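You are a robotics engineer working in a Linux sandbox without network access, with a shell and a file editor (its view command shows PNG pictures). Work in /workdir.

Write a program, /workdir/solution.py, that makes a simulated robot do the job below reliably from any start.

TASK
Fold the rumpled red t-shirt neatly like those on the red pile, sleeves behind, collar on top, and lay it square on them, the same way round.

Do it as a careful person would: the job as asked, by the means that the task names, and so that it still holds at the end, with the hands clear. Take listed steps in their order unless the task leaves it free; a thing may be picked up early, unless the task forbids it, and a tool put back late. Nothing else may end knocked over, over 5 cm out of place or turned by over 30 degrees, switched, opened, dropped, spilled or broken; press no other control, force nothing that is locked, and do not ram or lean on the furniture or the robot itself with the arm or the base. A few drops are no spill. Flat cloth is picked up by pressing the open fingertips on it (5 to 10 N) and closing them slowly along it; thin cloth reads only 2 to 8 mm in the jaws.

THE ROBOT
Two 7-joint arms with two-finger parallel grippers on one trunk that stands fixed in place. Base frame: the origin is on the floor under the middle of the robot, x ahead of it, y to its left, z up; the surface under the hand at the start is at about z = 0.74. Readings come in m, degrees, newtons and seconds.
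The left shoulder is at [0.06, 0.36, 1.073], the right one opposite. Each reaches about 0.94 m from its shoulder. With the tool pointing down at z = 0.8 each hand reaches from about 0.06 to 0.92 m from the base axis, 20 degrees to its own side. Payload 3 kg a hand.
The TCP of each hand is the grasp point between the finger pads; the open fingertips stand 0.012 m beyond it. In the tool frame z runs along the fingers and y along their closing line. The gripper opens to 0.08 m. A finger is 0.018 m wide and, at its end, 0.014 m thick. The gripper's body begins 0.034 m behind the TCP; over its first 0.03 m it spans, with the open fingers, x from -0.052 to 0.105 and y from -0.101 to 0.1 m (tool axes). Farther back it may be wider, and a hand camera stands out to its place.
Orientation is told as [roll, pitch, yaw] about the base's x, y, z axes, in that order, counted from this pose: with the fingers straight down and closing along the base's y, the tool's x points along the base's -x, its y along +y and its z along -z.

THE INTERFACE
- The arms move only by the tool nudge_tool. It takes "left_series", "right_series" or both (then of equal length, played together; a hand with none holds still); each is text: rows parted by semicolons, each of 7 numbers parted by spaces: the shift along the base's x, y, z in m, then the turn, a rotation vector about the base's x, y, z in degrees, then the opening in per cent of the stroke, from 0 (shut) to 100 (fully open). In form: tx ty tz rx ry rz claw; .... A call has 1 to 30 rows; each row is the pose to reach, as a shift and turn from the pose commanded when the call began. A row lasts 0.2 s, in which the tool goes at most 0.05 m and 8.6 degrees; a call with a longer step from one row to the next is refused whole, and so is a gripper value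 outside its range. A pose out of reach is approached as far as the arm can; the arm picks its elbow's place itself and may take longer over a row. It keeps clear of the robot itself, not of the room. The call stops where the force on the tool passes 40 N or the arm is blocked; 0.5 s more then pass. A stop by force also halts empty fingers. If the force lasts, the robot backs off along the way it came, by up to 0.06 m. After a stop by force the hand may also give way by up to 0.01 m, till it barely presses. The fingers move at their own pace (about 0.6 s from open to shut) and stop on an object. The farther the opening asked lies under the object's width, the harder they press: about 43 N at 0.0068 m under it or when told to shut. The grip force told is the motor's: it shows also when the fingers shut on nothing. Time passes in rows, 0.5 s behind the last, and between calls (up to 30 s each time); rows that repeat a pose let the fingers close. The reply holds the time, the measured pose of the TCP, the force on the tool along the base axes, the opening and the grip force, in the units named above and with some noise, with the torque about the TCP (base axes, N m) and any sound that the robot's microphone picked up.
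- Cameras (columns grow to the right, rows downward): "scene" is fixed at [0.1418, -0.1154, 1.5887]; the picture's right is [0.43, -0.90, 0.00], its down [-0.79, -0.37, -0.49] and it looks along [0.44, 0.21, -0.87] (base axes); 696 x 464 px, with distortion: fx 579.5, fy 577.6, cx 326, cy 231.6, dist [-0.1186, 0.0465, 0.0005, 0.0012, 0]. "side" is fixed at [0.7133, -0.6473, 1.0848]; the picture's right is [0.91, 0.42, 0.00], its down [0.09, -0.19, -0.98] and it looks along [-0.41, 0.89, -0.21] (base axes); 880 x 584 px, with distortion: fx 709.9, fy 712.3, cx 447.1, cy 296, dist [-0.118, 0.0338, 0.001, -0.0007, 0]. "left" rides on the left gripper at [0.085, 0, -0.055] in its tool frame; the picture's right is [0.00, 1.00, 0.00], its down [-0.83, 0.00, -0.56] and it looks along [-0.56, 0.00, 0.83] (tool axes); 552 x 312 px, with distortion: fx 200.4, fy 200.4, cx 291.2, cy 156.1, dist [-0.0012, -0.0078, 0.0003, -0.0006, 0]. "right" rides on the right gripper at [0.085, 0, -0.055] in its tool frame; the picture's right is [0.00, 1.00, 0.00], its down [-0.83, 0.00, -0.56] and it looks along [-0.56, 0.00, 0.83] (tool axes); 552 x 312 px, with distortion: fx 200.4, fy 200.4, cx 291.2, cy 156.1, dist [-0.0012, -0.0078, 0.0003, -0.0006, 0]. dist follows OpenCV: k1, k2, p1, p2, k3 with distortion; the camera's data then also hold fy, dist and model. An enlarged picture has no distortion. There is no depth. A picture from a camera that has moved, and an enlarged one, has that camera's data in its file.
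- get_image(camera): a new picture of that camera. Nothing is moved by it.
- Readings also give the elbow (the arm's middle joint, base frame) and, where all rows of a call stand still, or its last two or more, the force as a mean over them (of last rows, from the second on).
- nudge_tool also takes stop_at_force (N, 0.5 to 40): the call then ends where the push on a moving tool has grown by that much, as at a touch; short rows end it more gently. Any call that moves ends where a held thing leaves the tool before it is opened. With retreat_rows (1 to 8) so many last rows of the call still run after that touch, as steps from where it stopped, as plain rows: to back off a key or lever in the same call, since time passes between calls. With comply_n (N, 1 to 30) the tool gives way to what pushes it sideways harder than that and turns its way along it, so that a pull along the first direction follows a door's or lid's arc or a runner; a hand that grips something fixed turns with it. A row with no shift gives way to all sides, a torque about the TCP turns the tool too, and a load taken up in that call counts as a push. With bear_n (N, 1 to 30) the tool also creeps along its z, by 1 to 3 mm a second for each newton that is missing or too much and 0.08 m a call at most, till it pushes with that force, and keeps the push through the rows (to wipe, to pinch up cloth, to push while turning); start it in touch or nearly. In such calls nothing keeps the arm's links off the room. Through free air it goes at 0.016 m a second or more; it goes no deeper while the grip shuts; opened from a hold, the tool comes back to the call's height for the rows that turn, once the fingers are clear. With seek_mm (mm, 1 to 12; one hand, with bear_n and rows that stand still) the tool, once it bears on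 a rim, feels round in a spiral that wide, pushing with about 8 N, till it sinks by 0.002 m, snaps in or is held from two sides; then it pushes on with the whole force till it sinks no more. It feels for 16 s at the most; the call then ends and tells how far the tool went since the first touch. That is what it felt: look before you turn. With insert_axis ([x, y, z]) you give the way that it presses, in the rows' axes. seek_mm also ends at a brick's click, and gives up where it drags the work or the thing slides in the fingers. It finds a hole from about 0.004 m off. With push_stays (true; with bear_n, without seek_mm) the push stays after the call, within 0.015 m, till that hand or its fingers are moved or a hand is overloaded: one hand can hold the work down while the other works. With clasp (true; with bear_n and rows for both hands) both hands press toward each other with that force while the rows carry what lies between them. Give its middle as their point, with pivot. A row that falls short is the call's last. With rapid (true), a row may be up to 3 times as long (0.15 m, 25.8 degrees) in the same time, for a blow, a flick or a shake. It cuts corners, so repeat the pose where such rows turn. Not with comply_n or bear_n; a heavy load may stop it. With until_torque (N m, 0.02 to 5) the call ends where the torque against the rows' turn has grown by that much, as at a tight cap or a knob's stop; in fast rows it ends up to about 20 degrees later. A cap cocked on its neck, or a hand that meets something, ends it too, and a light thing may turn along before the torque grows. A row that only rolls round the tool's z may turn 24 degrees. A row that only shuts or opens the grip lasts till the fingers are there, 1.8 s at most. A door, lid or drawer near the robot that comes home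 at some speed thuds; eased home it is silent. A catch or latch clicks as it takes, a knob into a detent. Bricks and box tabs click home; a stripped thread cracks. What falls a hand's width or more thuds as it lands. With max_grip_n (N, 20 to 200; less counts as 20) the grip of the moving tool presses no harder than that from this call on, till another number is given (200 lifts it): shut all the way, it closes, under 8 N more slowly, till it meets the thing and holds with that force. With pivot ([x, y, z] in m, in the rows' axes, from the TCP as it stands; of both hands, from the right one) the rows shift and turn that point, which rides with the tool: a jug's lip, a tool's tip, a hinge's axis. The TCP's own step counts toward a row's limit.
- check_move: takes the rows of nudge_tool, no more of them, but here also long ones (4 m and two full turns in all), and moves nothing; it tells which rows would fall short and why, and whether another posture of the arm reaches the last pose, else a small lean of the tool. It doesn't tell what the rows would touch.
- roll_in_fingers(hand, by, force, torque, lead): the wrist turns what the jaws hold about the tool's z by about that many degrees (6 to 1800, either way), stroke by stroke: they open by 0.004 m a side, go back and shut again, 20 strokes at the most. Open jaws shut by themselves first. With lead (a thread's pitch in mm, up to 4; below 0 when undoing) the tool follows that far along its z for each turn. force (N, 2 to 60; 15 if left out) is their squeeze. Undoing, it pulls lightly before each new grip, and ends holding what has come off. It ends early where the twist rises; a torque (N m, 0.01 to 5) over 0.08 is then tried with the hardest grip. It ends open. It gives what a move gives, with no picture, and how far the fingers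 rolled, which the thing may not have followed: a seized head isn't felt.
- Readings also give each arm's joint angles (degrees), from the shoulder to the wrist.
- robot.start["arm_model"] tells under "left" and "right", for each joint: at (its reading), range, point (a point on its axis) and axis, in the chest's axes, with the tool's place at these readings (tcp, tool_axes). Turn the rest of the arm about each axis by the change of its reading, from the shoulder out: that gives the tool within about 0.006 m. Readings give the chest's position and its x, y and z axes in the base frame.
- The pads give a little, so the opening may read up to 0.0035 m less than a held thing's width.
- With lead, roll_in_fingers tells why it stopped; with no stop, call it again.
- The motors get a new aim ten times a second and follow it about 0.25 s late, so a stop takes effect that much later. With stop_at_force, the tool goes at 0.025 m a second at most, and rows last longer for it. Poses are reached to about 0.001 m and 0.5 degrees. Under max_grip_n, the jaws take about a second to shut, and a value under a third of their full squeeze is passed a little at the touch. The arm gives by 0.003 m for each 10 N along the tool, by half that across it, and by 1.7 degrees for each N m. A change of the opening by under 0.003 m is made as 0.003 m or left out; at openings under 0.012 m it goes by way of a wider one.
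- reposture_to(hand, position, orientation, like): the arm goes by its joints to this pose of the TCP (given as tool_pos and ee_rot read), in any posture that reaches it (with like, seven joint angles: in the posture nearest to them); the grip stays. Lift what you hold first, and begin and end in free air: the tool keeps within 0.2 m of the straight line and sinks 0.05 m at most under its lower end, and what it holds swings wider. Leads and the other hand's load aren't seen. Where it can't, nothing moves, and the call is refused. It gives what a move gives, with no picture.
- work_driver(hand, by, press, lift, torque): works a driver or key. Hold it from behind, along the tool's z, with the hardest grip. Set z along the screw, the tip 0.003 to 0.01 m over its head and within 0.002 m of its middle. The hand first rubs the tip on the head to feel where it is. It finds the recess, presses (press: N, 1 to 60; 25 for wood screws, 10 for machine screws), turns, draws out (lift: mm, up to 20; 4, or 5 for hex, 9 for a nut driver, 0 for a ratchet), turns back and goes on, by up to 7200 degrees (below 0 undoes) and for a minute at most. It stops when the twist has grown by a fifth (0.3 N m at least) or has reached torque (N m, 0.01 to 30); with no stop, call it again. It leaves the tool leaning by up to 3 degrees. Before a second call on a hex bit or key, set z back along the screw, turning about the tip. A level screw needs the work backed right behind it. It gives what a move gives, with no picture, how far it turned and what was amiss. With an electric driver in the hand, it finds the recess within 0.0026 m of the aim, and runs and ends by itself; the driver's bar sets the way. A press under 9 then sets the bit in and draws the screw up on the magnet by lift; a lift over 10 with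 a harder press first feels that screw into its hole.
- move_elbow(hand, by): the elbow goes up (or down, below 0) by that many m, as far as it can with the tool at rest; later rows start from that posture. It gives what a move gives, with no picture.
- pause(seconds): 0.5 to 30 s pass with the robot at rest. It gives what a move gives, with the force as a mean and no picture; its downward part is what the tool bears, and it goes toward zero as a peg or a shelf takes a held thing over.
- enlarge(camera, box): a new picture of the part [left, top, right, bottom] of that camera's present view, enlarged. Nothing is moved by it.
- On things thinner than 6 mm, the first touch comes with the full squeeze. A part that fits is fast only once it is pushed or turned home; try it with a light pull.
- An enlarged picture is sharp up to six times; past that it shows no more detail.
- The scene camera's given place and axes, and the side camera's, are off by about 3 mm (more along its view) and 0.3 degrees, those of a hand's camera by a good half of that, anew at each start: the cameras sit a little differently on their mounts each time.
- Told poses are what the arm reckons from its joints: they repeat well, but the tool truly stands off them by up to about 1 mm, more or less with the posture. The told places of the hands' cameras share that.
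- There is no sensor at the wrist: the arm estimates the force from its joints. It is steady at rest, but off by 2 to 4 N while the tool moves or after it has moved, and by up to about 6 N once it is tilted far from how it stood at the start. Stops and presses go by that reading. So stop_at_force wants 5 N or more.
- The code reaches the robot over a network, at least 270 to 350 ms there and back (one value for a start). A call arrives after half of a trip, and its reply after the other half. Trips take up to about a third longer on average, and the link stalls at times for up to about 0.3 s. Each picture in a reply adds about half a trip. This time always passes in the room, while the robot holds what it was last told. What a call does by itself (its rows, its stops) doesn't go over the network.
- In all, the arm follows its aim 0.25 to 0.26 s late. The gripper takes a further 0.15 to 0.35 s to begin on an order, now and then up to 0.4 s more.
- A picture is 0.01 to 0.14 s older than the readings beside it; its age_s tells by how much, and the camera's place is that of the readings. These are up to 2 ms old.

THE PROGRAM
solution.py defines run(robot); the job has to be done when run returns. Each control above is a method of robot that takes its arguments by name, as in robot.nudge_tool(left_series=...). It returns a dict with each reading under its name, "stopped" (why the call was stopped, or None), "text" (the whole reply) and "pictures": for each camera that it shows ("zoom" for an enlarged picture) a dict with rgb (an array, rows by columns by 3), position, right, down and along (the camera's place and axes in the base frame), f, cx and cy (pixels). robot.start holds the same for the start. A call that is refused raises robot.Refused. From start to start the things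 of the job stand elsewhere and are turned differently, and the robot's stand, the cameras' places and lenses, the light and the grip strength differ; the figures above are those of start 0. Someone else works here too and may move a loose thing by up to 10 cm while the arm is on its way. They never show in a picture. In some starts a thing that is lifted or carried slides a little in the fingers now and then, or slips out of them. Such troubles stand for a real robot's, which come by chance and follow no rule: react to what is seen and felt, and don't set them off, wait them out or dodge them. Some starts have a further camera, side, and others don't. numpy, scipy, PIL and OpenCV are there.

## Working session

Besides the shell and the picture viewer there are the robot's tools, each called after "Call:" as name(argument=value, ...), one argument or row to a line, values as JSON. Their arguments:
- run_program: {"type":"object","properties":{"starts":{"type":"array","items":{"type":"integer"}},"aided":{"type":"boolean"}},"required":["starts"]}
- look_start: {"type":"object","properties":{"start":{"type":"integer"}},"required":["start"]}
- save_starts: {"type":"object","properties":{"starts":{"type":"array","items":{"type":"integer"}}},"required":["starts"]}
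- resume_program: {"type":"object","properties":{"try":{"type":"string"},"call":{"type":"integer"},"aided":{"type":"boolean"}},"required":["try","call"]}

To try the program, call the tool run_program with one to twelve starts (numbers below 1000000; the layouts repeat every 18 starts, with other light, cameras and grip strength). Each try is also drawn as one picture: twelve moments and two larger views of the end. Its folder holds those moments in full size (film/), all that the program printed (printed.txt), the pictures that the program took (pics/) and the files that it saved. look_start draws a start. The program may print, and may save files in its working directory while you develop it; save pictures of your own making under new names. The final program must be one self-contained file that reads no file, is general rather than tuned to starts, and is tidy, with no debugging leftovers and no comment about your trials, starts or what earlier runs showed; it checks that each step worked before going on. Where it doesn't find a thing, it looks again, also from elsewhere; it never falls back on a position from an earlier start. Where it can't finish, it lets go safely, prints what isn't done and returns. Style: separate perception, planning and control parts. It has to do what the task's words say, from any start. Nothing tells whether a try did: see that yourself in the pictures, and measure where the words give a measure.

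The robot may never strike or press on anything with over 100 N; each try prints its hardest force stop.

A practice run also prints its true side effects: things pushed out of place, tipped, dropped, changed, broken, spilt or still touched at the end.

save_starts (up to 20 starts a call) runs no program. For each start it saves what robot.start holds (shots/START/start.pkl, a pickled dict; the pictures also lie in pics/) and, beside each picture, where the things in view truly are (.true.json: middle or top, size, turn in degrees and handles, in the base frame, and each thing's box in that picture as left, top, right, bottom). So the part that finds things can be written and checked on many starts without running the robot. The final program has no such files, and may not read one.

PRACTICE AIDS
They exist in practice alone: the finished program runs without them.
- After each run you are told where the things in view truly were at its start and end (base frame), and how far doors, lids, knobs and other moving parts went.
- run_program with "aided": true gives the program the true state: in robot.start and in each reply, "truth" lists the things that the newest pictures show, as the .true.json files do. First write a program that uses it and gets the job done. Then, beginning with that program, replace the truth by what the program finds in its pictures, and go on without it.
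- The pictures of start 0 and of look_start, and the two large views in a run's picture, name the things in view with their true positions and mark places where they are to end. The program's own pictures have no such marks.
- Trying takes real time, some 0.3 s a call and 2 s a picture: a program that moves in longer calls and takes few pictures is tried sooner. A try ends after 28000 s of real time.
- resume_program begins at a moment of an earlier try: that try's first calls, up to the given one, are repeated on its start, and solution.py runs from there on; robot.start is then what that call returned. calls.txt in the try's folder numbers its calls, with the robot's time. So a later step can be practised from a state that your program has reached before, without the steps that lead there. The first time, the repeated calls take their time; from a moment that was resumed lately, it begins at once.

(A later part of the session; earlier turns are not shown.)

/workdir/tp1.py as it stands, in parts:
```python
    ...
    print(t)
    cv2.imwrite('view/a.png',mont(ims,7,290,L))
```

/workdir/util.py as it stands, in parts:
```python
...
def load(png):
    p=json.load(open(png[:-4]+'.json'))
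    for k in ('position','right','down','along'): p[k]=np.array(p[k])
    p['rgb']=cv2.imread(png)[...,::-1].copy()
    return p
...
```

Call:
run_program(
  starts=[6,0,4,3,7,9],
)

```text
start 6: the program crashed; ended at 134 s after 56 calls; force stops 0; side effects: dyed tee is still touched; picture: runs/017_start6/film.png
truly, at the start (base frame, m): red t-shirt middle [0.509, -0.001, 0.756], its own corners (two of the hem, then the upper outer ends) [[0.451, -0.068, 0.742], [0.639, -0.089, 0.752], [0.593, 0.006, 0.749], [0.503, 0.111, 0.741]], the middle of its top edge [0.602, -0.022, 0.747], 37% lying open; folded red t-shirt middle [0.554, 0.352, 0.77], turned -59.0 degrees; folded red t-shirt middle [0.554, 0.358, 0.75], turned -61.0 degrees; red clamp bar middle [0.472, -0.447, 0.758], turned 0.0 degrees; bar rest middle [0.472, -0.475, 0.746], turned -90.0 degrees; cork strip middle [0.472, -0.503, 0.755], turned 0.0 degrees
truly, at the end (base frame, m): red t-shirt middle [0.481, -0.043, 0.749], its own corners (two of the hem, then the upper outer ends) [[0.633, 0.098, 0.751], [0.65, -0.171, 0.742], [0.392, -0.032, 0.76], [0.409, -0.045, 0.754]], the middle of its top edge [0.319, -0.046, 0.746], 57% lying open; red clamp bar middle [0.472, -0.447, 0.758], turned 0.0 degrees; bar rest middle [0.472, -0.475, 0.746], turned -90.0 degrees; folded red t-shirt middle [0.554, 0.352, 0.77], turned -59.0 degrees; folded red t-shirt middle [0.554, 0.358, 0.75], turned -61.0 degrees; cork strip middle [0.472, -0.503, 0.755], turned 0.0 degrees
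Traceback (most recent call last):
  File "solution.py", line 755, in run
    Job(robot).run()
    ~~~~~~~~~~~~~~^^
  File "solution.py", line 748, in run
    self.fold_half(shirt, frame)
    ~~~~~~~~~~~~~~^^^^^^^^^^^^^^
  File "solution.py", line 721, in fold_half
    self.take(pinches)
    ~~~~~~~~~^^^^^^^^^
  File "solution.py", line 683, in take
    self.arms.pinch({hand: pinch_pose(hand, pinch, z + TOUCH + 0.004) for hand, pinch in pinches.items()})
    ~~~~~~~~~~~~~~~^^^^^^^^^^^^^^^^^^^^^^^^^^^^^^^^^^^^^^^^^^^^^^^^^^^^^^^^^^^^^^^^^^^^^^^^^^^^^^^^^^^^^^^
  File "solution.py", line 587, in pinch
    self.check_hold(poses)
    ~~~~~~~~~~~~~~~^^^^^^^
  File "solution.py", line 592, in check_hold
    raise Trouble(f"the {hand} hand holds no cloth")
<run_path>.Trouble: the left hand holds no cloth

start 0: the program crashed; ended at 47 s after 19 calls; force stops 0; side effects: none; picture: runs/017_start0/film.png
truly, at the start (base frame, m): red t-shirt middle [0.508, -0.002, 0.756], its own corners (two of the hem, then the upper outer ends) [[0.432, -0.047, 0.742], [0.603, -0.126, 0.752], [0.59, -0.022, 0.749], [0.538, 0.106, 0.741]], the middle of its top edge [0.59, -0.051, 0.747], 36% lying open; folded red t-shirt middle [0.606, 0.269, 0.77], turned -88.0 degrees; folded red t-shirt middle [0.612, 0.274, 0.75], turned -90.0 degrees; red clamp bar middle [0.522, -0.497, 0.758], turned 0.0 degrees; bar rest middle [0.522, -0.525, 0.746], turned -90.0 degrees
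truly, at the end (base frame, m): red t-shirt middle [0.611, -0.068, 0.748], its own corners (two of the hem, then the upper outer ends) [[0.702, -0.235, 0.744], [0.498, -0.231, 0.757], [0.429, -0.056, 0.741], [0.785, 0.044, 0.753]], the middle of its top edge [0.574, 0.056, 0.742], 77% lying open; folded red t-shirt middle [0.606, 0.269, 0.77], turned -88.0 degrees; folded red t-shirt middle [0.612, 0.274, 0.75], turned -90.0 degrees
Traceback (most recent call last):
  File "solution.py", line 755, in run
    Job(robot).run()
    ~~~~~~~~~~~~~~^^
  File "solution.py", line 741, in run
    shirt, frame = self.flatten()
                   ~~~~~~~~~~~~^^
  File "solution.py", line 698, in flatten
    shirt = self.look()
  File "solution.py", line 654, in look
    self.aim("right", aimed, 0.53)
    ~~~~~~~~^^^^^^^^^^^^^^^^^^^^^^
  File "solution.py", line 642, in aim
    self.arms.move({hand: [viewpoint(hand, point, height)], OTHER[hand]: [parking(OTHER[hand])]})
    ~~~~~~~~~~~~~~^^^^^^^^^^^^^^^^^^^^^^^^^^^^^^^^^^^^^^^^^^^^^^^^^^^^^^^^^^^^^^^^^^^^^^^^^^^^^^^
  File "solution.py", line 581, in move
    self.play({hand: poses[1:] + poses[-1:] * settle for hand, poses in rows.items()}, **options)
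    ~~~~~~~~~^^^^^^^^^^^^^^^^^^^^^^^^^^^^^^^^^^^^^^^^^^^^^^^^^^^^^^^^^^^^^^^^^^^^^^^^^^^^^^^^^^^^
  File "solution.py", line 773, in _lplay
    try: _play(s,rows,**o)
         ~~~~~^^^^^^^^^^^^
  File "solution.py", line 568, in play
    raise Trouble(f"a move was stopped: {self.readings['stopped']}")
<run_path>.Trouble: a move was stopped: stopped in row 13 (left hand): the arm was blocked; the commanded pose is now the measured one

start 4: the program crashed; ended at 179 s after 73 calls; force stops 0; side effects: pressed on wallx+ with the arm or base; picture: runs/017_start4/film.png
truly, at the start (base frame, m): red t-shirt middle [0.504, 0.09, 0.756], its own corners (two of the hem, then the upper outer ends) [[0.42, 0.062, 0.742], [0.571, -0.052, 0.752], [0.581, 0.053, 0.749], [0.556, 0.189, 0.741]], the middle of its top edge [0.574, 0.025, 0.747], 36% lying open; folded red t-shirt middle [0.507, 0.34, 0.77], turned -127.0 degrees; folded red t-shirt middle [0.507, 0.344, 0.75], turned -130.0 degrees; red clamp bar middle [0.472, -0.397, 0.758], turned 0.0 degrees; bar rest middle [0.472, -0.425, 0.746], turned -90.0 degrees; cork strip middle [0.472, -0.453, 0.755], turned 0.0 degrees
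truly, at the end (base frame, m): red t-shirt middle [0.579, -0.056, 0.755], its own corners (two of the hem, then the upper outer ends) [[0.651, 0.087, 0.746], [0.68, -0.125, 0.758], [0.523, -0.067, 0.761], [0.598, -0.031, 0.75]], the middle of its top edge [0.667, -0.093, 0.752], 32% lying open; folded red t-shirt middle [0.506, 0.342, 0.77], turned -127.0 degrees; folded red t-shirt middle [0.507, 0.344, 0.75], turned -130.0 degrees; red clamp bar middle [0.472, -0.397, 0.758], turned 0.0 degrees; bar rest middle [0.472, -0.425, 0.746], turned -90.0 degrees
Traceback (most recent call last):
  File "solution.py", line 755, in run
    Job(robot).run()
    ~~~~~~~~~~~~~~^^
  File "solution.py", line 749, in run
    packet = measure_packet(self.look(TABLE_Z + 0.012))
                            ~~~~~~~~~^^^^^^^^^^^^^^^^^
  File "solution.py", line 654, in look
    self.aim("right", aimed, 0.53)
    ~~~~~~~~^^^^^^^^^^^^^^^^^^^^^^
  File "solution.py", line 642, in aim
    self.arms.move({hand: [viewpoint(hand, point, height)], OTHER[hand]: [parking(OTHER[hand])]})
    ~~~~~~~~~~~~~~^^^^^^^^^^^^^^^^^^^^^^^^^^^^^^^^^^^^^^^^^^^^^^^^^^^^^^^^^^^^^^^^^^^^^^^^^^^^^^^
  File "solution.py", line 581, in move
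    self.play({hand: poses[1:] + poses[-1:] * settle for hand, poses in rows.items()}, **options)
    ~~~~~~~~~^^^^^^^^^^^^^^^^^^^^^^^^^^^^^^^^^^^^^^^^^^^^^^^^^^^^^^^^^^^^^^^^^^^^^^^^^^^^^^^^^^^^
  File "solution.py", line 773, in _lplay
    try: _play(s,rows,**o)
         ~~~~~^^^^^^^^^^^^
  File "solution.py", line 568, in play
    raise Trouble(f"a move was stopped: {self.readings['stopped']}")
<run_path>.Trouble: a move was stopped: stopped in row 8 (left hand): the arm was blocked (forearm on something outside); the commanded pose is now the measured one

start 3: the program ran to its end; ended at 165 s after 77 calls; force stops 0; side effects: none; picture: runs/017_start3/film.png
truly, at the start (base frame, m): red t-shirt middle [0.498, -0.024, 0.756], its own corners (two of the hem, then the upper outer ends) [[0.416, -0.06, 0.742], [0.577, -0.159, 0.752], [0.577, -0.053, 0.749], [0.54, 0.08, 0.741]], the middle of its top edge [0.573, -0.083, 0.747], 36% lying open; folded red t-shirt middle [0.416, 0.387, 0.77], turned -91.0 degrees; folded red t-shirt middle [0.422, 0.392, 0.75], turned -93.0 degrees; red clamp bar middle [0.472, -0.447, 0.758], turned 0.0 degrees; bar rest middle [0.472, -0.475, 0.746], turned -90.0 degrees; cork strip middle [0.472, -0.503, 0.755], turned 0.0 degrees
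truly, at the end (base frame, m): red t-shirt middle [0.424, 0.4, 0.8], its own corners (two of the hem, then the upper outer ends) [[0.509, 0.385, 0.782], [0.474, 0.301, 0.782], [0.418, 0.42, 0.798], [0.469, 0.434, 0.802]], the middle of its top edge [0.501, 0.396, 0.793], 25% lying open; folded red t-shirt middle [0.416, 0.387, 0.77], turned -91.0 degrees; folded red t-shirt middle [0.422, 0.392, 0.75], turned -93.0 degrees; red clamp bar middle [0.472, -0.447, 0.758], turned 0.0 degrees; bar rest middle [0.472, -0.475, 0.746], turned -90.0 degrees

start 7: the program crashed; ended at 60 s after 29 calls; force stops 0; side effects: none; picture: runs/017_start7/film.png
truly, at the start (base frame, m): red t-shirt middle [0.682, 0.0, 0.756], its own corners (two of the hem, then the upper outer ends) [[0.611, -0.052, 0.742], [0.79, -0.113, 0.752], [0.766, -0.01, 0.749], [0.7, 0.111, 0.741]], the middle of its top edge [0.769, -0.04, 0.747], 36% lying open; folded red t-shirt middle [0.777, 0.395, 0.77], turned -74.0 degrees; folded red t-shirt middle [0.781, 0.405, 0.75], turned -76.0 degrees; red clamp bar middle [0.672, -0.447, 0.758], turned 0.0 degrees; bar rest middle [0.672, -0.475, 0.746], turned -90.0 degrees; cork strip middle [0.672, -0.503, 0.755], turned 0.0 degrees
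truly, at the end (base frame, m): red t-shirt middle [0.669, 0.054, 0.747], its own corners (two of the hem, then the upper outer ends) [[0.74, -0.122, 0.744], [0.557, -0.088, 0.742], [0.445, 0.088, 0.739], [0.858, 0.137, 0.746]], the middle of its top edge [0.647, 0.208, 0.742], 83% lying open; folded red t-shirt middle [0.777, 0.395, 0.77], turned -74.0 degrees; folded red t-shirt middle [0.781, 0.405, 0.75], turned -76.0 degrees
Traceback (most recent call last):
  File "solution.py", line 755, in run
    Job(robot).run()
    ~~~~~~~~~~~~~~^^
  File "solution.py", line 741, in run
    shirt, frame = self.flatten()
                   ~~~~~~~~~~~~^^
  File "solution.py", line 705, in flatten
    self.hang_and_lay(*plan_shoulder_hang(shirt, frame, face_down, self.site))
    ~~~~~~~~~~~~~~~~~^^^^^^^^^^^^^^^^^^^^^^^^^^^^^^^^^^^^^^^^^^^^^^^^^^^^^^^^^
  File "solution.py", line 687, in hang_and_lay
    self.take(pinches)
    ~~~~~~~~~^^^^^^^^^
  File "solution.py", line 682, in take
    self.arms.move({hand: [pinch_pose(hand, pinch, z + 0.11)] for hand, pinch in pinches.items()})
    ~~~~~~~~~~~~~~^^^^^^^^^^^^^^^^^^^^^^^^^^^^^^^^^^^^^^^^^^^^^^^^^^^^^^^^^^^^^^^^^^^^^^^^^^^^^^^^
  File "solution.py", line 581, in move
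    self.play({hand: poses[1:] + poses[-1:] * settle for hand, poses in rows.items()}, **options)
    ~~~~~~~~~^^^^^^^^^^^^^^^^^^^^^^^^^^^^^^^^^^^^^^^^^^^^^^^^^^^^^^^^^^^^^^^^^^^^^^^^^^^^^^^^^^^^
  File "solution.py", line 773, in _lplay
    try: _play(s,rows,**o)
         ~~~~~^^^^^^^^^^^^
  File "solution.py", line 568, in play
    raise Trouble(f"a move was stopped: {self.readings['stopped']}")
<run_path>.Trouble: a move was stopped: stopped in row 9 (left hand): the arm was blocked (forearm on something outside); the commanded pose is now the measured one

start 9: the program crashed; ended at 52 s after 26 calls; force stops 0; side effects: none; picture: runs/017_start9/film.png
truly, at the start (base frame, m): red t-shirt middle [0.552, 0.112, 0.756], its own corners (two of the hem, then the upper outer ends) [[0.492, 0.047, 0.742], [0.679, 0.021, 0.752], [0.637, 0.117, 0.749], [0.549, 0.224, 0.741]], the middle of its top edge [0.645, 0.089, 0.747], 36% lying open; folded red t-shirt middle [0.653, 0.43, 0.77], turned -60.0 degrees; folded red t-shirt middle [0.654, 0.437, 0.75], turned -63.0 degrees; red clamp bar middle [0.572, -0.347, 0.758], turned 0.0 degrees; bar rest middle [0.572, -0.375, 0.746], turned -90.0 degrees; cork strip middle [0.572, -0.403, 0.755], turned 0.0 degrees
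truly, at the end (base frame, m): red t-shirt middle [0.67, 0.103, 0.748], its own corners (two of the hem, then the upper outer ends) [[0.77, -0.069, 0.744], [0.569, -0.063, 0.745], [0.474, 0.115, 0.741], [0.849, 0.199, 0.747]], the middle of its top edge [0.638, 0.262, 0.742], 82% lying open; folded red t-shirt middle [0.653, 0.43, 0.77], turned -60.0 degrees; folded red t-shirt middle [0.654, 0.437, 0.75], turned -63.0 degrees
Traceback (most recent call last):
  File "solution.py", line 755, in run
    Job(robot).run()
    ~~~~~~~~~~~~~~^^
  File "solution.py", line 741, in run
    shirt, frame = self.flatten()
                   ~~~~~~~~~~~~^^
  File "solution.py", line 705, in flatten
    self.hang_and_lay(*plan_shoulder_hang(shirt, frame, face_down, self.site))
    ~~~~~~~~~~~~~~~~~^^^^^^^^^^^^^^^^^^^^^^^^^^^^^^^^^^^^^^^^^^^^^^^^^^^^^^^^^
  File "solution.py", line 687, in hang_and_lay
    self.take(pinches)
    ~~~~~~~~~^^^^^^^^^
  File "solution.py", line 682, in take
    self.arms.move({hand: [pinch_pose(hand, pinch, z + 0.11)] for hand, pinch in pinches.items()})
    ~~~~~~~~~~~~~~^^^^^^^^^^^^^^^^^^^^^^^^^^^^^^^^^^^^^^^^^^^^^^^^^^^^^^^^^^^^^^^^^^^^^^^^^^^^^^^^
  File "solution.py", line 581, in move
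    self.play({hand: poses[1:] + poses[-1:] * settle for hand, poses in rows.items()}, **options)
    ~~~~~~~~~^^^^^^^^^^^^^^^^^^^^^^^^^^^^^^^^^^^^^^^^^^^^^^^^^^^^^^^^^^^^^^^^^^^^^^^^^^^^^^^^^^^^
  File "solution.py", line 773, in _lplay
    try: _play(s,rows,**o)
         ~~~~~^^^^^^^^^^^^
  File "solution.py", line 568, in play
    raise Trouble(f"a move was stopped: {self.readings['stopped']}")
<run_path>.Trouble: a move was stopped: stopped in row 10 (left hand): the arm was blocked (arm near the other arm); the commanded pose is now the measured one
```

View /workdir/runs/017_start3/film.png

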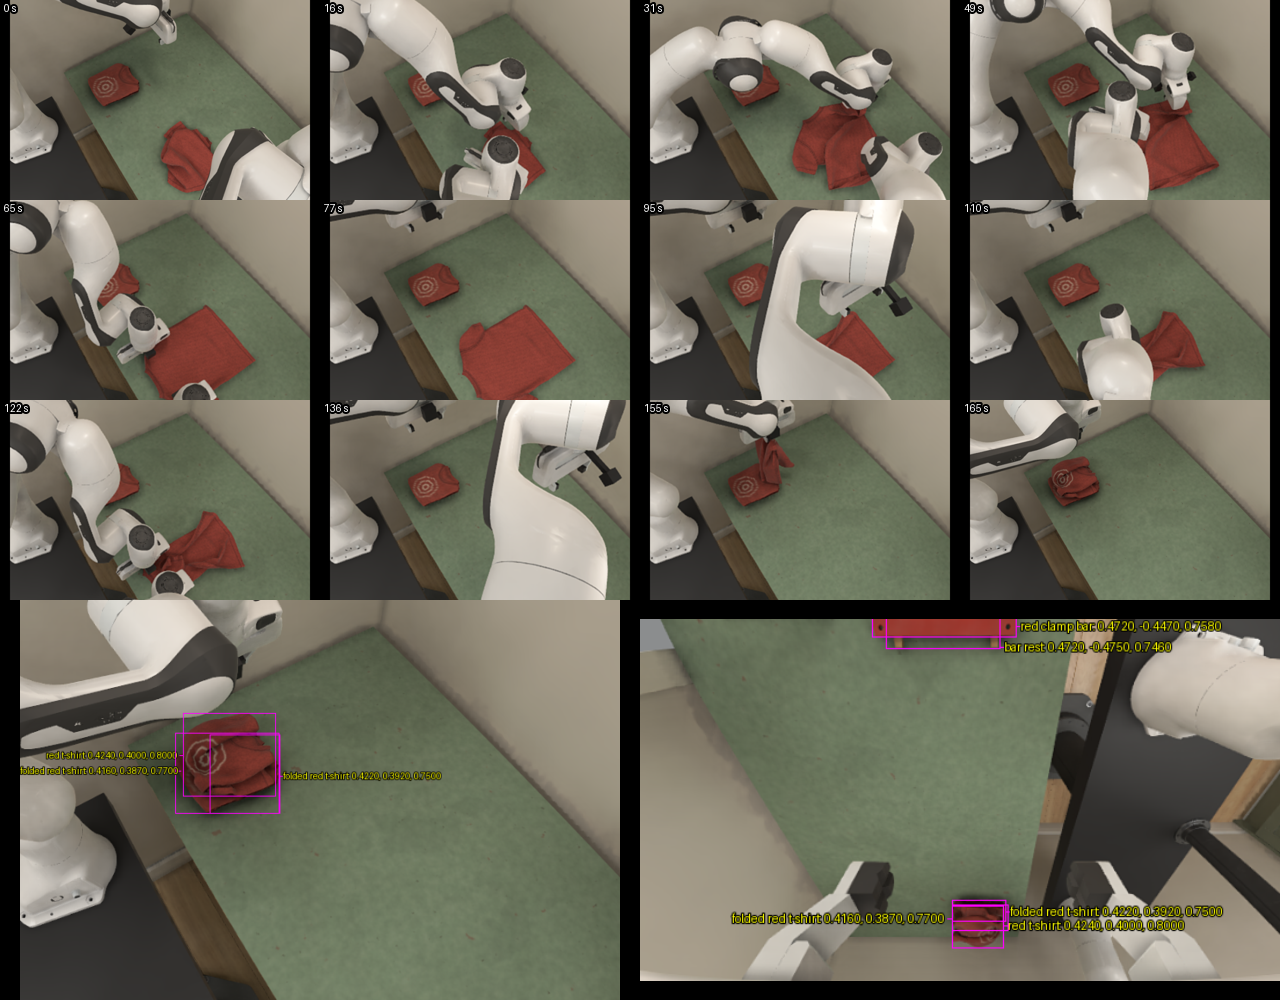

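```bash
cd /workdir && cat lg.sh && cat runs/017_start3/log.txt | cut -c1-220 | head -150; ls runs/017_start3 runs/017_start3/pics
```

```text
#!/bin/bash
# brief log: lg.sh rundir pattern
awk -v P="$2" '/^\[/{show=($0~P); if(show) printf "\n%s",$1" "$2; next} /reach|meet/{printf "\n   !! %s",substr($0,1,170); next} show&&/^    [lr] /{split($0,a,"|"); printf " |%s %s %s",substr(a[1],4),a[3],a[4]}' $1/log.txt; echo
[aim/look] t=3.5 real=4 
    l 0.420 0.340 1.160 | -90 0 0 | F -2 1 -3 | gap 80.0 | el -0.06 0.40 1.38 | q 14 -37 -9 140 -5 77 -82
    r 0.550 0.007 1.195 | 90 -0 -15 | F 0 -2 1 | gap 80.0 | el 0.20 -0.26 1.35 | q 24 18 21 76 -17 98 -46
> find_site S[0.2650 -0.4050 0.3001]
> detail 1 G((0.495 -0.041) a0.043 p0.0)
[aim/look_at_pile] t=7.7 real=14 
    l 0.413 0.340 1.114 | -90 -0 15 | F -0 -0 -2 | gap 80.0 | el -0.05 0.38 1.38 | q 12 -35 -1 146 -16 73 -74
    r 0.420 -0.340 1.160 | 90 1 0 | F -0 0 1 | gap 80.0 | el -0.06 -0.38 1.37 | q 8 -37 -4 140 -2 76 -84
> detail 2 G((0.413 0.390) a0.030 p24.9)
> measure_packet P[F[(0.322 0.390) -0.4209] 0.1903 0.1702 0.0016]
[aim/look] t=11.0 real=21 
    l 0.420 0.340 1.161 | -90 0 -0 | F -2 -0 -3 | gap 80.0 | el -0.06 0.40 1.38 | q 14 -37 -9 140 -5 77 -82
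    r 0.496 -0.033 1.195 | 90 -0 -15 | F 0 -1 0 | gap 80.0 | el 0.14 -0.30 1.38 | q 19 4 23 95 -13 92 -47
> find_site S[0.2650 -0.4100 0.3001]
> detail 3 G((0.495 -0.041) a0.043 p0.0)
> find_flat None
> find_neck None
> find_cuff_and_hem t[C[(0.553 0.097) -173.8 -83.8] C[(0.377 -0.072) -64.3 25.7]]
> plan_side_hang t[{l:P[(0.543 0.090) -173.8], r:P[(0.389 -0.075) 25.7]} {l:l[(0.320 0.080 1.210 -90.000 0.000 0.000 0.000) (0.320 0.080 1.170 -90.000 0.000 0.000 0.000) (0.355 0.080 1.110 -90.000 0.000 0.000 0.000) (0.6
[take/hang_and_lay] t=16.0 real=30 
    l 0.543 0.090 0.850 | -174 0 0 | F -1 0 -1 | gap 33.7 | el 0.22 0.26 1.34 | q 32 21 -2 127 1 32 -146
    r 0.389 -0.074 0.850 | 26 -0 -0 | F 1 -1 1 | gap 33.5 | el 0.16 -0.29 1.38 | q 18 7 21 150 -7 24 20
[pinch/take] t=17.4 real=43 
    l 0.543 0.090 0.758 | -174 -0 -0 | F -0 2 -1 | gap 33.7 | el 0.27 0.24 1.29 | q 30 34 -0 124 2 22 -146
    r 0.391 -0.075 0.758 | 26 0 0 | F -0 0 2 | gap 33.5 | el 0.24 -0.26 1.33 | q 26 24 10 146 -22 11 31
[pinch/take] t=19.6 real=75 
    l 0.544 0.088 0.754 | -174 0 -1 | F -2 -1 8 | gap 2.4 | el 0.27 0.24 1.29 | q 30 34 -0 124 2 21 -146
    r 0.390 -0.075 0.755 | 26 0 0 | F -1 -2 10 | gap 2.5 | el 0.24 -0.25 1.33 | q 27 25 9 146 -22 10 32
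[hang_and_lay] t=23.3 real=149 
    l 0.319 0.067 1.205 | -90 -0 -0 | F -2 2 -1 | gap 2.4 | el -0.03 0.40 1.38 | q 34 -31 11 129 6 82 -47
    r 0.320 -0.194 1.157 | 90 -0 -0 | F 1 0 -0 | gap 2.5 | el -0.09 -0.44 1.35 | q 28 -46 4 146 3 80 -60
[hang_and_lay] t=25.2 real=174 
    l 0.320 0.080 1.210 | -90 -0 -0 | F 0 -1 -1 | gap 2.4 | el -0.03 0.40 1.38 | q 34 -32 10 129 6 83 -48
    r 0.319 -0.208 1.160 | 90 0 0 | F 0 1 -0 | gap 2.5 | el -0.10 -0.44 1.34 | q 27 -48 2 147 2 81 -61
[hang_and_lay] t=30.6 real=245 
    l 0.755 0.080 0.763 | -90 0 -0 | F -0 0 -1 | gap 2.4 | el 0.36 0.25 1.16 | q 20 60 3 70 -3 49 -67
    r 0.665 -0.207 0.763 | 90 0 -0 | F -1 -0 1 | gap 2.5 | el 0.32 -0.29 1.26 | q 16 41 -2 108 2 31 -77
[release/hang_and_lay] t=33.1 real=260 
    l 0.785 0.080 0.832 | -90 -0 -0 | F -2 0 -2 | gap 12.4 | el 0.36 0.25 1.16 | q 19 60 3 60 -3 60 -68
    r 0.696 -0.208 0.832 | 90 0 -0 | F 1 -0 -1 | gap 11.5 | el 0.31 -0.30 1.28 | q 15 36 -2 103 1 40 -77
[aim/look] t=37.1 real=267 
    l 0.421 0.339 1.161 | -90 0 -0 | F -4 1 -1 | gap 79.7 | el -0.06 0.39 1.38 | q 9 -36 -5 140 -3 76 -84
    r 0.516 -0.057 1.195 | 90 0 -15 | F -1 -1 2 | gap 79.4 | el 0.14 -0.30 1.38 | q 35 3 4 95 -12 91 -51
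> find_site S[0.2650 -0.4075 0.3003]
[aim/look] t=40.4 real=273 
    l 0.419 0.340 1.160 | -90 -0 0 | F -1 -0 -2 | gap 79.7 | el -0.06 0.39 1.38 | q 9 -36 -5 140 -3 77 -84
    r 0.575 -0.015 1.195 | 90 -0 -15 | F 1 0 0 | gap 79.4 | el 0.20 -0.25 1.35 | q 35 18 4 75 -13 96 -52
> find_site S[0.2650 -0.4075 0.3000]
> detail 4 G((0.575 -0.023) a0.098 p0.0)
> find_flat None
> find_neck F[(0.546 0.143) 99.4]
> plan_shoulder_hang t[{l:P[(0.671 0.115) -196.3], r:P[(0.436 0.076) 36.5]} {l:l[(0.725 0.073 1.130 -90.000 0.000 0.000 0.000) (0.725 0.073 1.090 -90.000 0.000 0.000 0.000) (0.690 0.073 1.030 -90.000 0.000 0.000 0.000) (
[take/hang_and_lay] t=48.9 real=283 
    l 0.671 0.115 0.851 | -196 -0 -0 | F -1 -1 -0 | gap 33.7 | el 0.34 0.39 1.24 | q -19 48 48 100 -44 53 -149
    r 0.436 0.077 0.850 | 37 0 0 | F 1 -1 1 | gap 33.6 | el 0.20 -0.21 1.33 | q 46 24 3 122 -2 34 14
[pinch/take] t=50.7 real=288 
    l 0.671 0.116 0.757 | -196 0 0 | F -2 -0 0 | gap 33.7 | el 0.36 0.38 1.19 | q -14 57 41 96 -50 46 -146
    r 0.436 0.076 0.758 | 36 -0 -0 | F 1 -1 1 | gap 33.6 | el 0.23 -0.17 1.28 | q 47 36 2 119 -3 25 15
[pinch/take] t=53.4 real=300 
    l 0.671 0.115 0.755 | -196 0 -0 | F -2 -1 6 | gap 2.2 | el 0.36 0.38 1.19 | q -14 58 40 96 -50 46 -146
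    r 0.436 0.077 0.755 | 36 0 0 | F 1 -1 6 | gap 2.2 | el 0.23 -0.17 1.28 | q 47 37 2 119 -3 24 15
[hang_and_lay] t=57.4 real=318 
    l 0.725 0.059 1.126 | -91 -0 -0 | F -1 -1 -2 | gap 2.2 | el 0.31 0.29 1.27 | q 4 40 34 58 -21 88 -58
    r 0.725 -0.159 1.126 | 90 -0 -0 | F 1 -1 1 | gap 2.2 | el 0.27 -0.30 1.32 | q 16 26 2 74 -1 80 -73
[hang_and_lay] t=59.2 real=325 
    l 0.724 0.073 1.131 | -90 0 0 | F -2 -1 -1 | gap 2.2 | el 0.31 0.30 1.28 | q 3 38 34 60 -21 87 -58
    r 0.726 -0.172 1.130 | 90 -0 -0 | F 0 1 -2 | gap 2.2 | el 0.26 -0.30 1.32 | q 15 26 2 74 -1 80 -74
[hang_and_lay] t=64.9 real=355 
    l 0.371 0.073 0.761 | -90 -0 -0 | F -1 0 -1 | gap 2.2 | el 0.26 0.29 1.33 | q 10 26 24 146 -44 14 -15
    r 0.369 -0.174 0.762 | 90 0 -0 | F 1 -1 1 | gap 2.2 | el 0.21 -0.27 1.35 | q 29 18 0 160 -5 2 -55
[release/hang_and_lay] t=67.7 real=374 
    l 0.341 0.073 0.832 | -90 0 0 | F -3 2 -1 | gap 12.1 | el 0.17 0.31 1.38 | q -4 10 45 155 -21 20 -29
    r 0.340 -0.174 0.832 | 90 0 -0 | F 0 1 -0 | gap 12.1 | el 0.12 -0.32 1.39 | q 29 -2 5 167 0 14 -56
[aim/look] t=71.4 real=377 
    l 0.420 0.340 1.160 | -90 -0 0 | F -2 -1 -2 | gap 80.0 | el -0.06 0.31 1.37 | q -13 -37 13 140 8 77 -95
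    r 0.547 -0.043 1.195 | 90 0 -15 | F -1 -2 0 | gap 80.0 | el 0.17 -0.28 1.37 | q 29 10 10 87 -13 93 -51
> find_site S[0.2650 -0.4125 0.3000]
> detail 5 G((0.509 -0.048) a0.114 p0.0)
> find_flat F[(0.316 -0.046) -179.8]
> plan_side_fold t[left P[(0.453 0.139) 0.1771] (0.433 -0.050) 0.0788]
[fold_side/run] t=76.6 real=385 
    r 0.422 -0.339 1.160 | 90 0 -0 | F -1 -2 0 | gap 80.0 | el -0.05 -0.42 1.37 | q 19 -37 -12 140 -8 77 -79
[take/fold_side] t=79.7 real=389 
    l 0.453 0.138 0.850 | 0 -0 0 | F -1 1 -1 | gap 34.0 | el 0.21 0.36 1.37 | q -24 14 50 146 -26 27 48
[pinch/take] t=81.2 real=393 
    l 0.452 0.139 0.758 | 0 -0 0 | F -1 1 -0 | gap 34.0 | el 0.28 0.35 1.31 | q -7 30 28 141 -48 19 64
[pinch/take] t=83.0 real=406 
    l 0.452 0.139 0.756 | 0 0 -0 | F 0 -0 5 | gap 2.2 | el 0.28 0.35 1.31 | q -6 30 28 141 -48 18 65
[fold_side] t=87.1 real=450 
    l 0.433 -0.050 0.765 | 0 2 20 | F 0 0 -1 | gap 2.2 | el 0.30 0.23 1.26 | q 20 43 32 110 -45 56 82
[release/fold_side] t=89.7 real=470 
    l 0.433 -0.049 0.835 | 0 2 20 | F 1 0 -1 | gap 36.1 | el 0.27 0.24 1.29 | q 17 35 37 113 -40 61 78
[aim/look] t=94.1 real=475 
    l 0.420 0.338 1.160 | -90 -0 0 | F -1 1 -3 | gap 80.0 | el -0.06 0.35 1.38 | q -2 -36 5 140 3 77 -89
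    r 0.509 -0.042 1.195 | 90 0 -15 | F 1 -0 0 | gap 80.0 | el 0.14 -0.30 1.38 | q 30 4 10 94 -12 91 -49
> find_site S[0.2650 -0.4100 0.3000]
> detail 6 G((0.513 -0.076) a0.094 p0.0)
> plan_side_fold t[right P[(0.437 -0.252) -0.4384] (0.419 -0.011) 0.0972]
[fold_side/run] t=97.9 real=482 
    l 0.420 0.341 1.160 | -90 0 0 | F -1 -1 -1 | gap 80.0 | el -0.06 0.35 1.38 | q -2 -36 4 140 2 77 -90
[take/fold_side] t=102.1 real=486 
    r 0.437 -0.250 0.850 | -0 -0 0 | F 0 -2 1 | gap 34.0 | el 0.15 -0.34 1.39 | q 15 2 1 157 0 21 16
[pinch/take] t=103.6 real=490 
    r 0.438 -0.252 0.758 | -0 0 0 | F -0 -1 1 | gap 34.0 | el 0.24 -0.31 1.34 | q 15 20 1 154 -0 5 16
[pinch/take] t=105.5 real=501 
    r 0.438 -0.251 0.755 | -0 0 0 | F -0 -0 7 | gap 3.0 | el 0.24 -0.31 1.34 | q 15 21 1 154 -0 4 16
[fold_side] t=109.5 real=532 
    r 0.419 -0.012 0.766 | -0 2 -20 | F 1 -3 2 | gap 3.0 | el 0.22 -0.19 1.30 | q 45 31 2 124 -24 41 68
[release/fold_side] t=112.0 real=547 
    r 0.418 -0.013 0.837 | 0 2 -20 | F -0 -2 -1 | gap 35.9 | el 0.19 -0.22 1.34 | q 44 21 4 126 -21 48 64
[aim/look] t=115.4 real=551 
    l 0.419 0.340 1.160 | -90 0 0 | F -1 2 -1 | gap 80.0 | el -0.06 0.35 1.38 | q -2 -36 4 140 2 77 -90
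    r 0.514 -0.068 1.194 | 90 -0 -15 | F 1 -2 -0 | gap 80.0 | el 0.13 -0.30 1.39 | q 31 2 6 97 -12 90 -51
> find_site S[0.2650 -0.4050 0.3001]
> detail 7 G((0.519 -0.043) a0.067 p0.0)
> plan_half_fold t[{l:P[(0.341 0.029) -87.9], r:P[(0.335 -0.112) 92.1]} {l:(0.639 0.040), r:(0.656 -0.101)} 0.1173]
[take/fold_half] t=120.0 real=559 
    l 0.341 0.029 0.850 | -88 0 -0 | F -1 0 0 | gap 34.0 | el 0.16 0.29 1.37 | q 10 9 37 150 -13 24 -29
    r 0.335 -0.112 0.850 | 92 0 0 | F 1 -1 1 | gap 34.0 | el 0.12 -0.31 1.39 | q 34 -1 8 162 0 19 -50
[pinch/take] t=121.5 real=563 
    l 0.342 0.029 0.758 | -88 -0 -0 | F -1 0 2 | gap 34.0 | el 0.24 0.25 1.32 | q 24 26 19 145 -37 13 -11
    r 0.335 -0.113 0.758 | 92 0 -0 | F 0 -1 2 | gap 34.0 | el 0.20 -0.24 1.35 | q 40 19 0 158 -7 3 -44
[pinch/take] t=123.8 real=579 
    l 0.342 0.029 0.757 | -88 0 -0 | F 1 2 6 | gap 1.8 | el 0.24 0.25 1.32 | q 24 26 18 145 -37 13 -10
    r 0.335 -0.113 0.756 | 92 -0 0 | F -0 -2 7 | gap 1.7 | el 0.20 -0.24 1.34 | q 38 20 2 158 -7 2 -45
[fold_half] t=128.5 real=621 
    l 0.639 0.040 0.764 | -88 -0 -0 | F -2 1 5 | gap 1.7 | el 0.34 0.28 1.23 | q 9 48 22 98 -26 39 -44
    r 0.656 -0.101 0.765 | 92 0 -0 | F 0 -2 2 | gap 1.7 | el 0.32 -0.25 1.24 | q 23 44 1 102 -2 34 -67
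[release/fold_half] t=132.2 real=659 
    l 0.659 0.042 0.832 | -88 -0 -0 | F -2 -0 -1 | gap 11.8 | el 0.33 0.30 1.25 | q 6 44 26 96 -24 46 -46
    r 0.676 -0.100 0.835 | 92 0 0 | F 1 -1 1 | gap 11.8 | el 0.30 -0.26 1.27 | q 21 38 2 100 -2 42 -68
[aim/look] t=135.3 real=662 
    l 0.420 0.339 1.160 | -90 1 -0 | F -1 -2 -2 | gap 79.7 | el -0.06 0.30 1.37 | q -17 -38 16 140 10 77 -97
    r 0.603 -0.030 1.195 | 90 0 -15 | F 0 -2 0 | gap 80.0 | el 0.22 -0.25 1.34 | q 33 21 3 71 -13 97 -55
> find_site S[0.2675 -0.3950 0.3000]
> detail 8 G((0.597 -0.050) a0.037 p31.0)
> measure_packet P[F[(0.505 -0.058) 0.0000] 0.1830 0.2188 0.0207]
[aim/look_at_pile] t=140.2 real=671 
    l 0.413 0.334 1.116 | -90 -0 15 | F -2 1 -2 | gap 79.7 | el -0.06 0.28 1.37 | q -18 -39 25 146 1 71 -88
    r 0.420 -0.339 1.160 | 90 -0 -0 | F 1 -1 0 | gap 80.0 | el -0.05 -0.43 1.37 | q 22 -37 -15 139 -9 78 -78
> detail 9 G((0.414 0.390) a0.030 p23.4)
> measure_packet P[F[(0.322 0.389) -0.0004] 0.1908 0.1697 0.0027]
> plan_carry t[P[(0.511 -0.058) -90.0] l[(0.514 0.389 0.993 -90.000 0.000 -0.000 0.000) (0.514 0.389 0.948 -90.000 0.000 -0.000 0.000) (0.484 0.389 0.903 -90.000 2.500 -0.000 0.000) (0.401 0.389 0.840 -90.000 2.500 -0.00
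[take/stack] t=144.4 real=677 
    l 0.510 -0.057 0.855 | -90 -0 0 | F -0 1 -1 | gap 33.7 | el 0.29 0.29 1.29 | q 5 36 40 111 -33 45 -26
[pinch/take] t=146.0 real=684 
    l 0.512 -0.057 0.762 | -90 -0 0 | F 1 -2 -1 | gap 33.7 | el 0.33 0.27 1.24 | q 10 47 33 108 -42 38 -21
[pinch/take] t=147.8 real=700 
    l 0.513 -0.058 0.758 | -90 0 0 | F 0 0 6 | gap 3.5 | el 0.33 0.27 1.23 | q 10 48 33 108 -42 37 -21
[stack] t=154.5 real=743 
runs/017_start3:
calls.txt
film
film.png
log.txt
pics
printed.txt
solution.py
v01.npz
v02.npz
v03.npz
v04.npz
v05.npz
v06.npz
v07.npz
v08.npz
v09.npz
v10.npz

runs/017_start3/pics:
000_left.json
000_left.png
000_right.json
000_right.png
000_scene.json
000_scene.png
000_side.json
000_side.png
002_right.json
002_right.png
003_left.json
003_left.png
004_zoom.json
004_zoom.png
007_left.json
007_left.png
008_zoom.json
008_zoom.png
010_right.json
010_right.png
011_left.json
011_left.png
012_zoom.json
012_zoom.png
025_right.json
025_right.png
026_left.json
026_left.png
028_right.json
028_right.png
029_left.json
029_left.png
030_zoom.json
030_zoom.png
043_right.json
043_right.png
044_left.json
044_left.png
045_zoom.json
045_zoom.png
056_right.json
056_right.png
057_left.json
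057_left.png
059_zoom.json
059_zoom.png
070_right.json
070_right.png
071_left.json
071_left.png
072_zoom.json
072_zoom.png
081_right.json
081_right.png
083_left.json
083_left.png
084_zoom.json
084_zoom.png
086_left.json
086_left.png
087_zoom.json
087_zoom.png
098_left.json
098_left.png
099_zoom.json
099_zoom.png
```

```bash
cd /workdir && cat > vv.py <<'E'
#!/usr/bin/env python3
"""vv.py cols scale 'runs/017_start3:5-8' ... -> view/a.png ; x up, y left; grid ticks each 5 cm"""
import sys,glob,re,numpy as np,cv2
cols=int(sys.argv[1]); sc=float(sys.argv[2]); tiles=[]
for a in sys.argv[3:]:
    pat,_,rng=a.partition(':')
    for d in sorted(glob.glob(pat if pat.startswith('runs') else 'runs/'+pat+'*'),key=lambda s:[int(x) for x in re.findall(r'\d+',s)]):
        fs=sorted(glob.glob(d+'/v*.npz'))
        if rng:
            sel=[]
            for r in rng.split(','):
                if r.startswith('L'):
                    k=int(r[1:]); sel+= fs[-k:][:1] if len(fs)>=k else []
                else:
                    lo,_,hi=r.partition('-'); hi=hi or (99 if '-' in r else lo)
                    sel+=[f for f in fs if int(lo)<=int(f[-6:-4])<=int(hi)]
            fs=sel
        for f in fs:
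            z=np.load(f); rgb=z['rgb'].astype(np.float32); low=z['low']
            rgb=np.clip(rgb*(170/max(60,np.percentile(rgb[...,0],90))),0,255).astype(np.uint8)
            h,w=rgb.shape[:2]
            im=cv2.resize(rgb[::-1,::-1],None,fx=sc,fy=sc,interpolation=cv2.INTER_AREA if sc<1 else cv2.INTER_LINEAR).copy()
            for x in np.arange(np.ceil(low[0]/.05)*.05,low[0]+h/1000,.05):
                r=int((h-1-(x-low[0])*1000)*sc); cv2.line(im,(0,r),(5,r),(255,255,0)); 
                if round(x*100)%10==0: cv2.putText(im,'%.1f'%x,(6,r+4),0,.33,(255,255,0))
            for y in np.arange(np.ceil(low[1]/.05)*.05,low[1]+w/1000,.05):
                c=int((w-1-(y-low[1])*1000)*sc); cv2.line(im,(c,im.shape[0]-6),(c,im.shape[0]),(255,255,0))
                if round(y*100)%10==0: cv2.putText(im,'%.1f'%y,(c-10,im.shape[0]-8),0,.33,(255,255,0))
            cv2.putText(im,d.split('/')[-1].replace('_start',' s')+' '+f[-7:-4],(22,11),0,.4,(255,255,255))
            tiles.append(im)
rows=[tiles[i:i+cols] for i in range(0,len(tiles),cols)]
W=max(sum(t.shape[1]+2 for t in r) for r in rows); out=[]
for r in rows:
    H=max(t.shape[0] for t in r)+2; band=np.zeros((H,W,3),np.uint8); c=0
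    for t in r: band[:t.shape[0],c:c+t.shape[1]]=t; c+=t.shape[1]+2
    out.append(band)
out=np.vstack(out); cv2.imwrite('view/a.png',out[...,::-1]); print(out.shape)
E
python3 vv.py 4 0.8 '017_start3:4-8,2,10' '017_start6:4-7' '017_start4:4-'
```

```text
(1495, 1314, 3)
```

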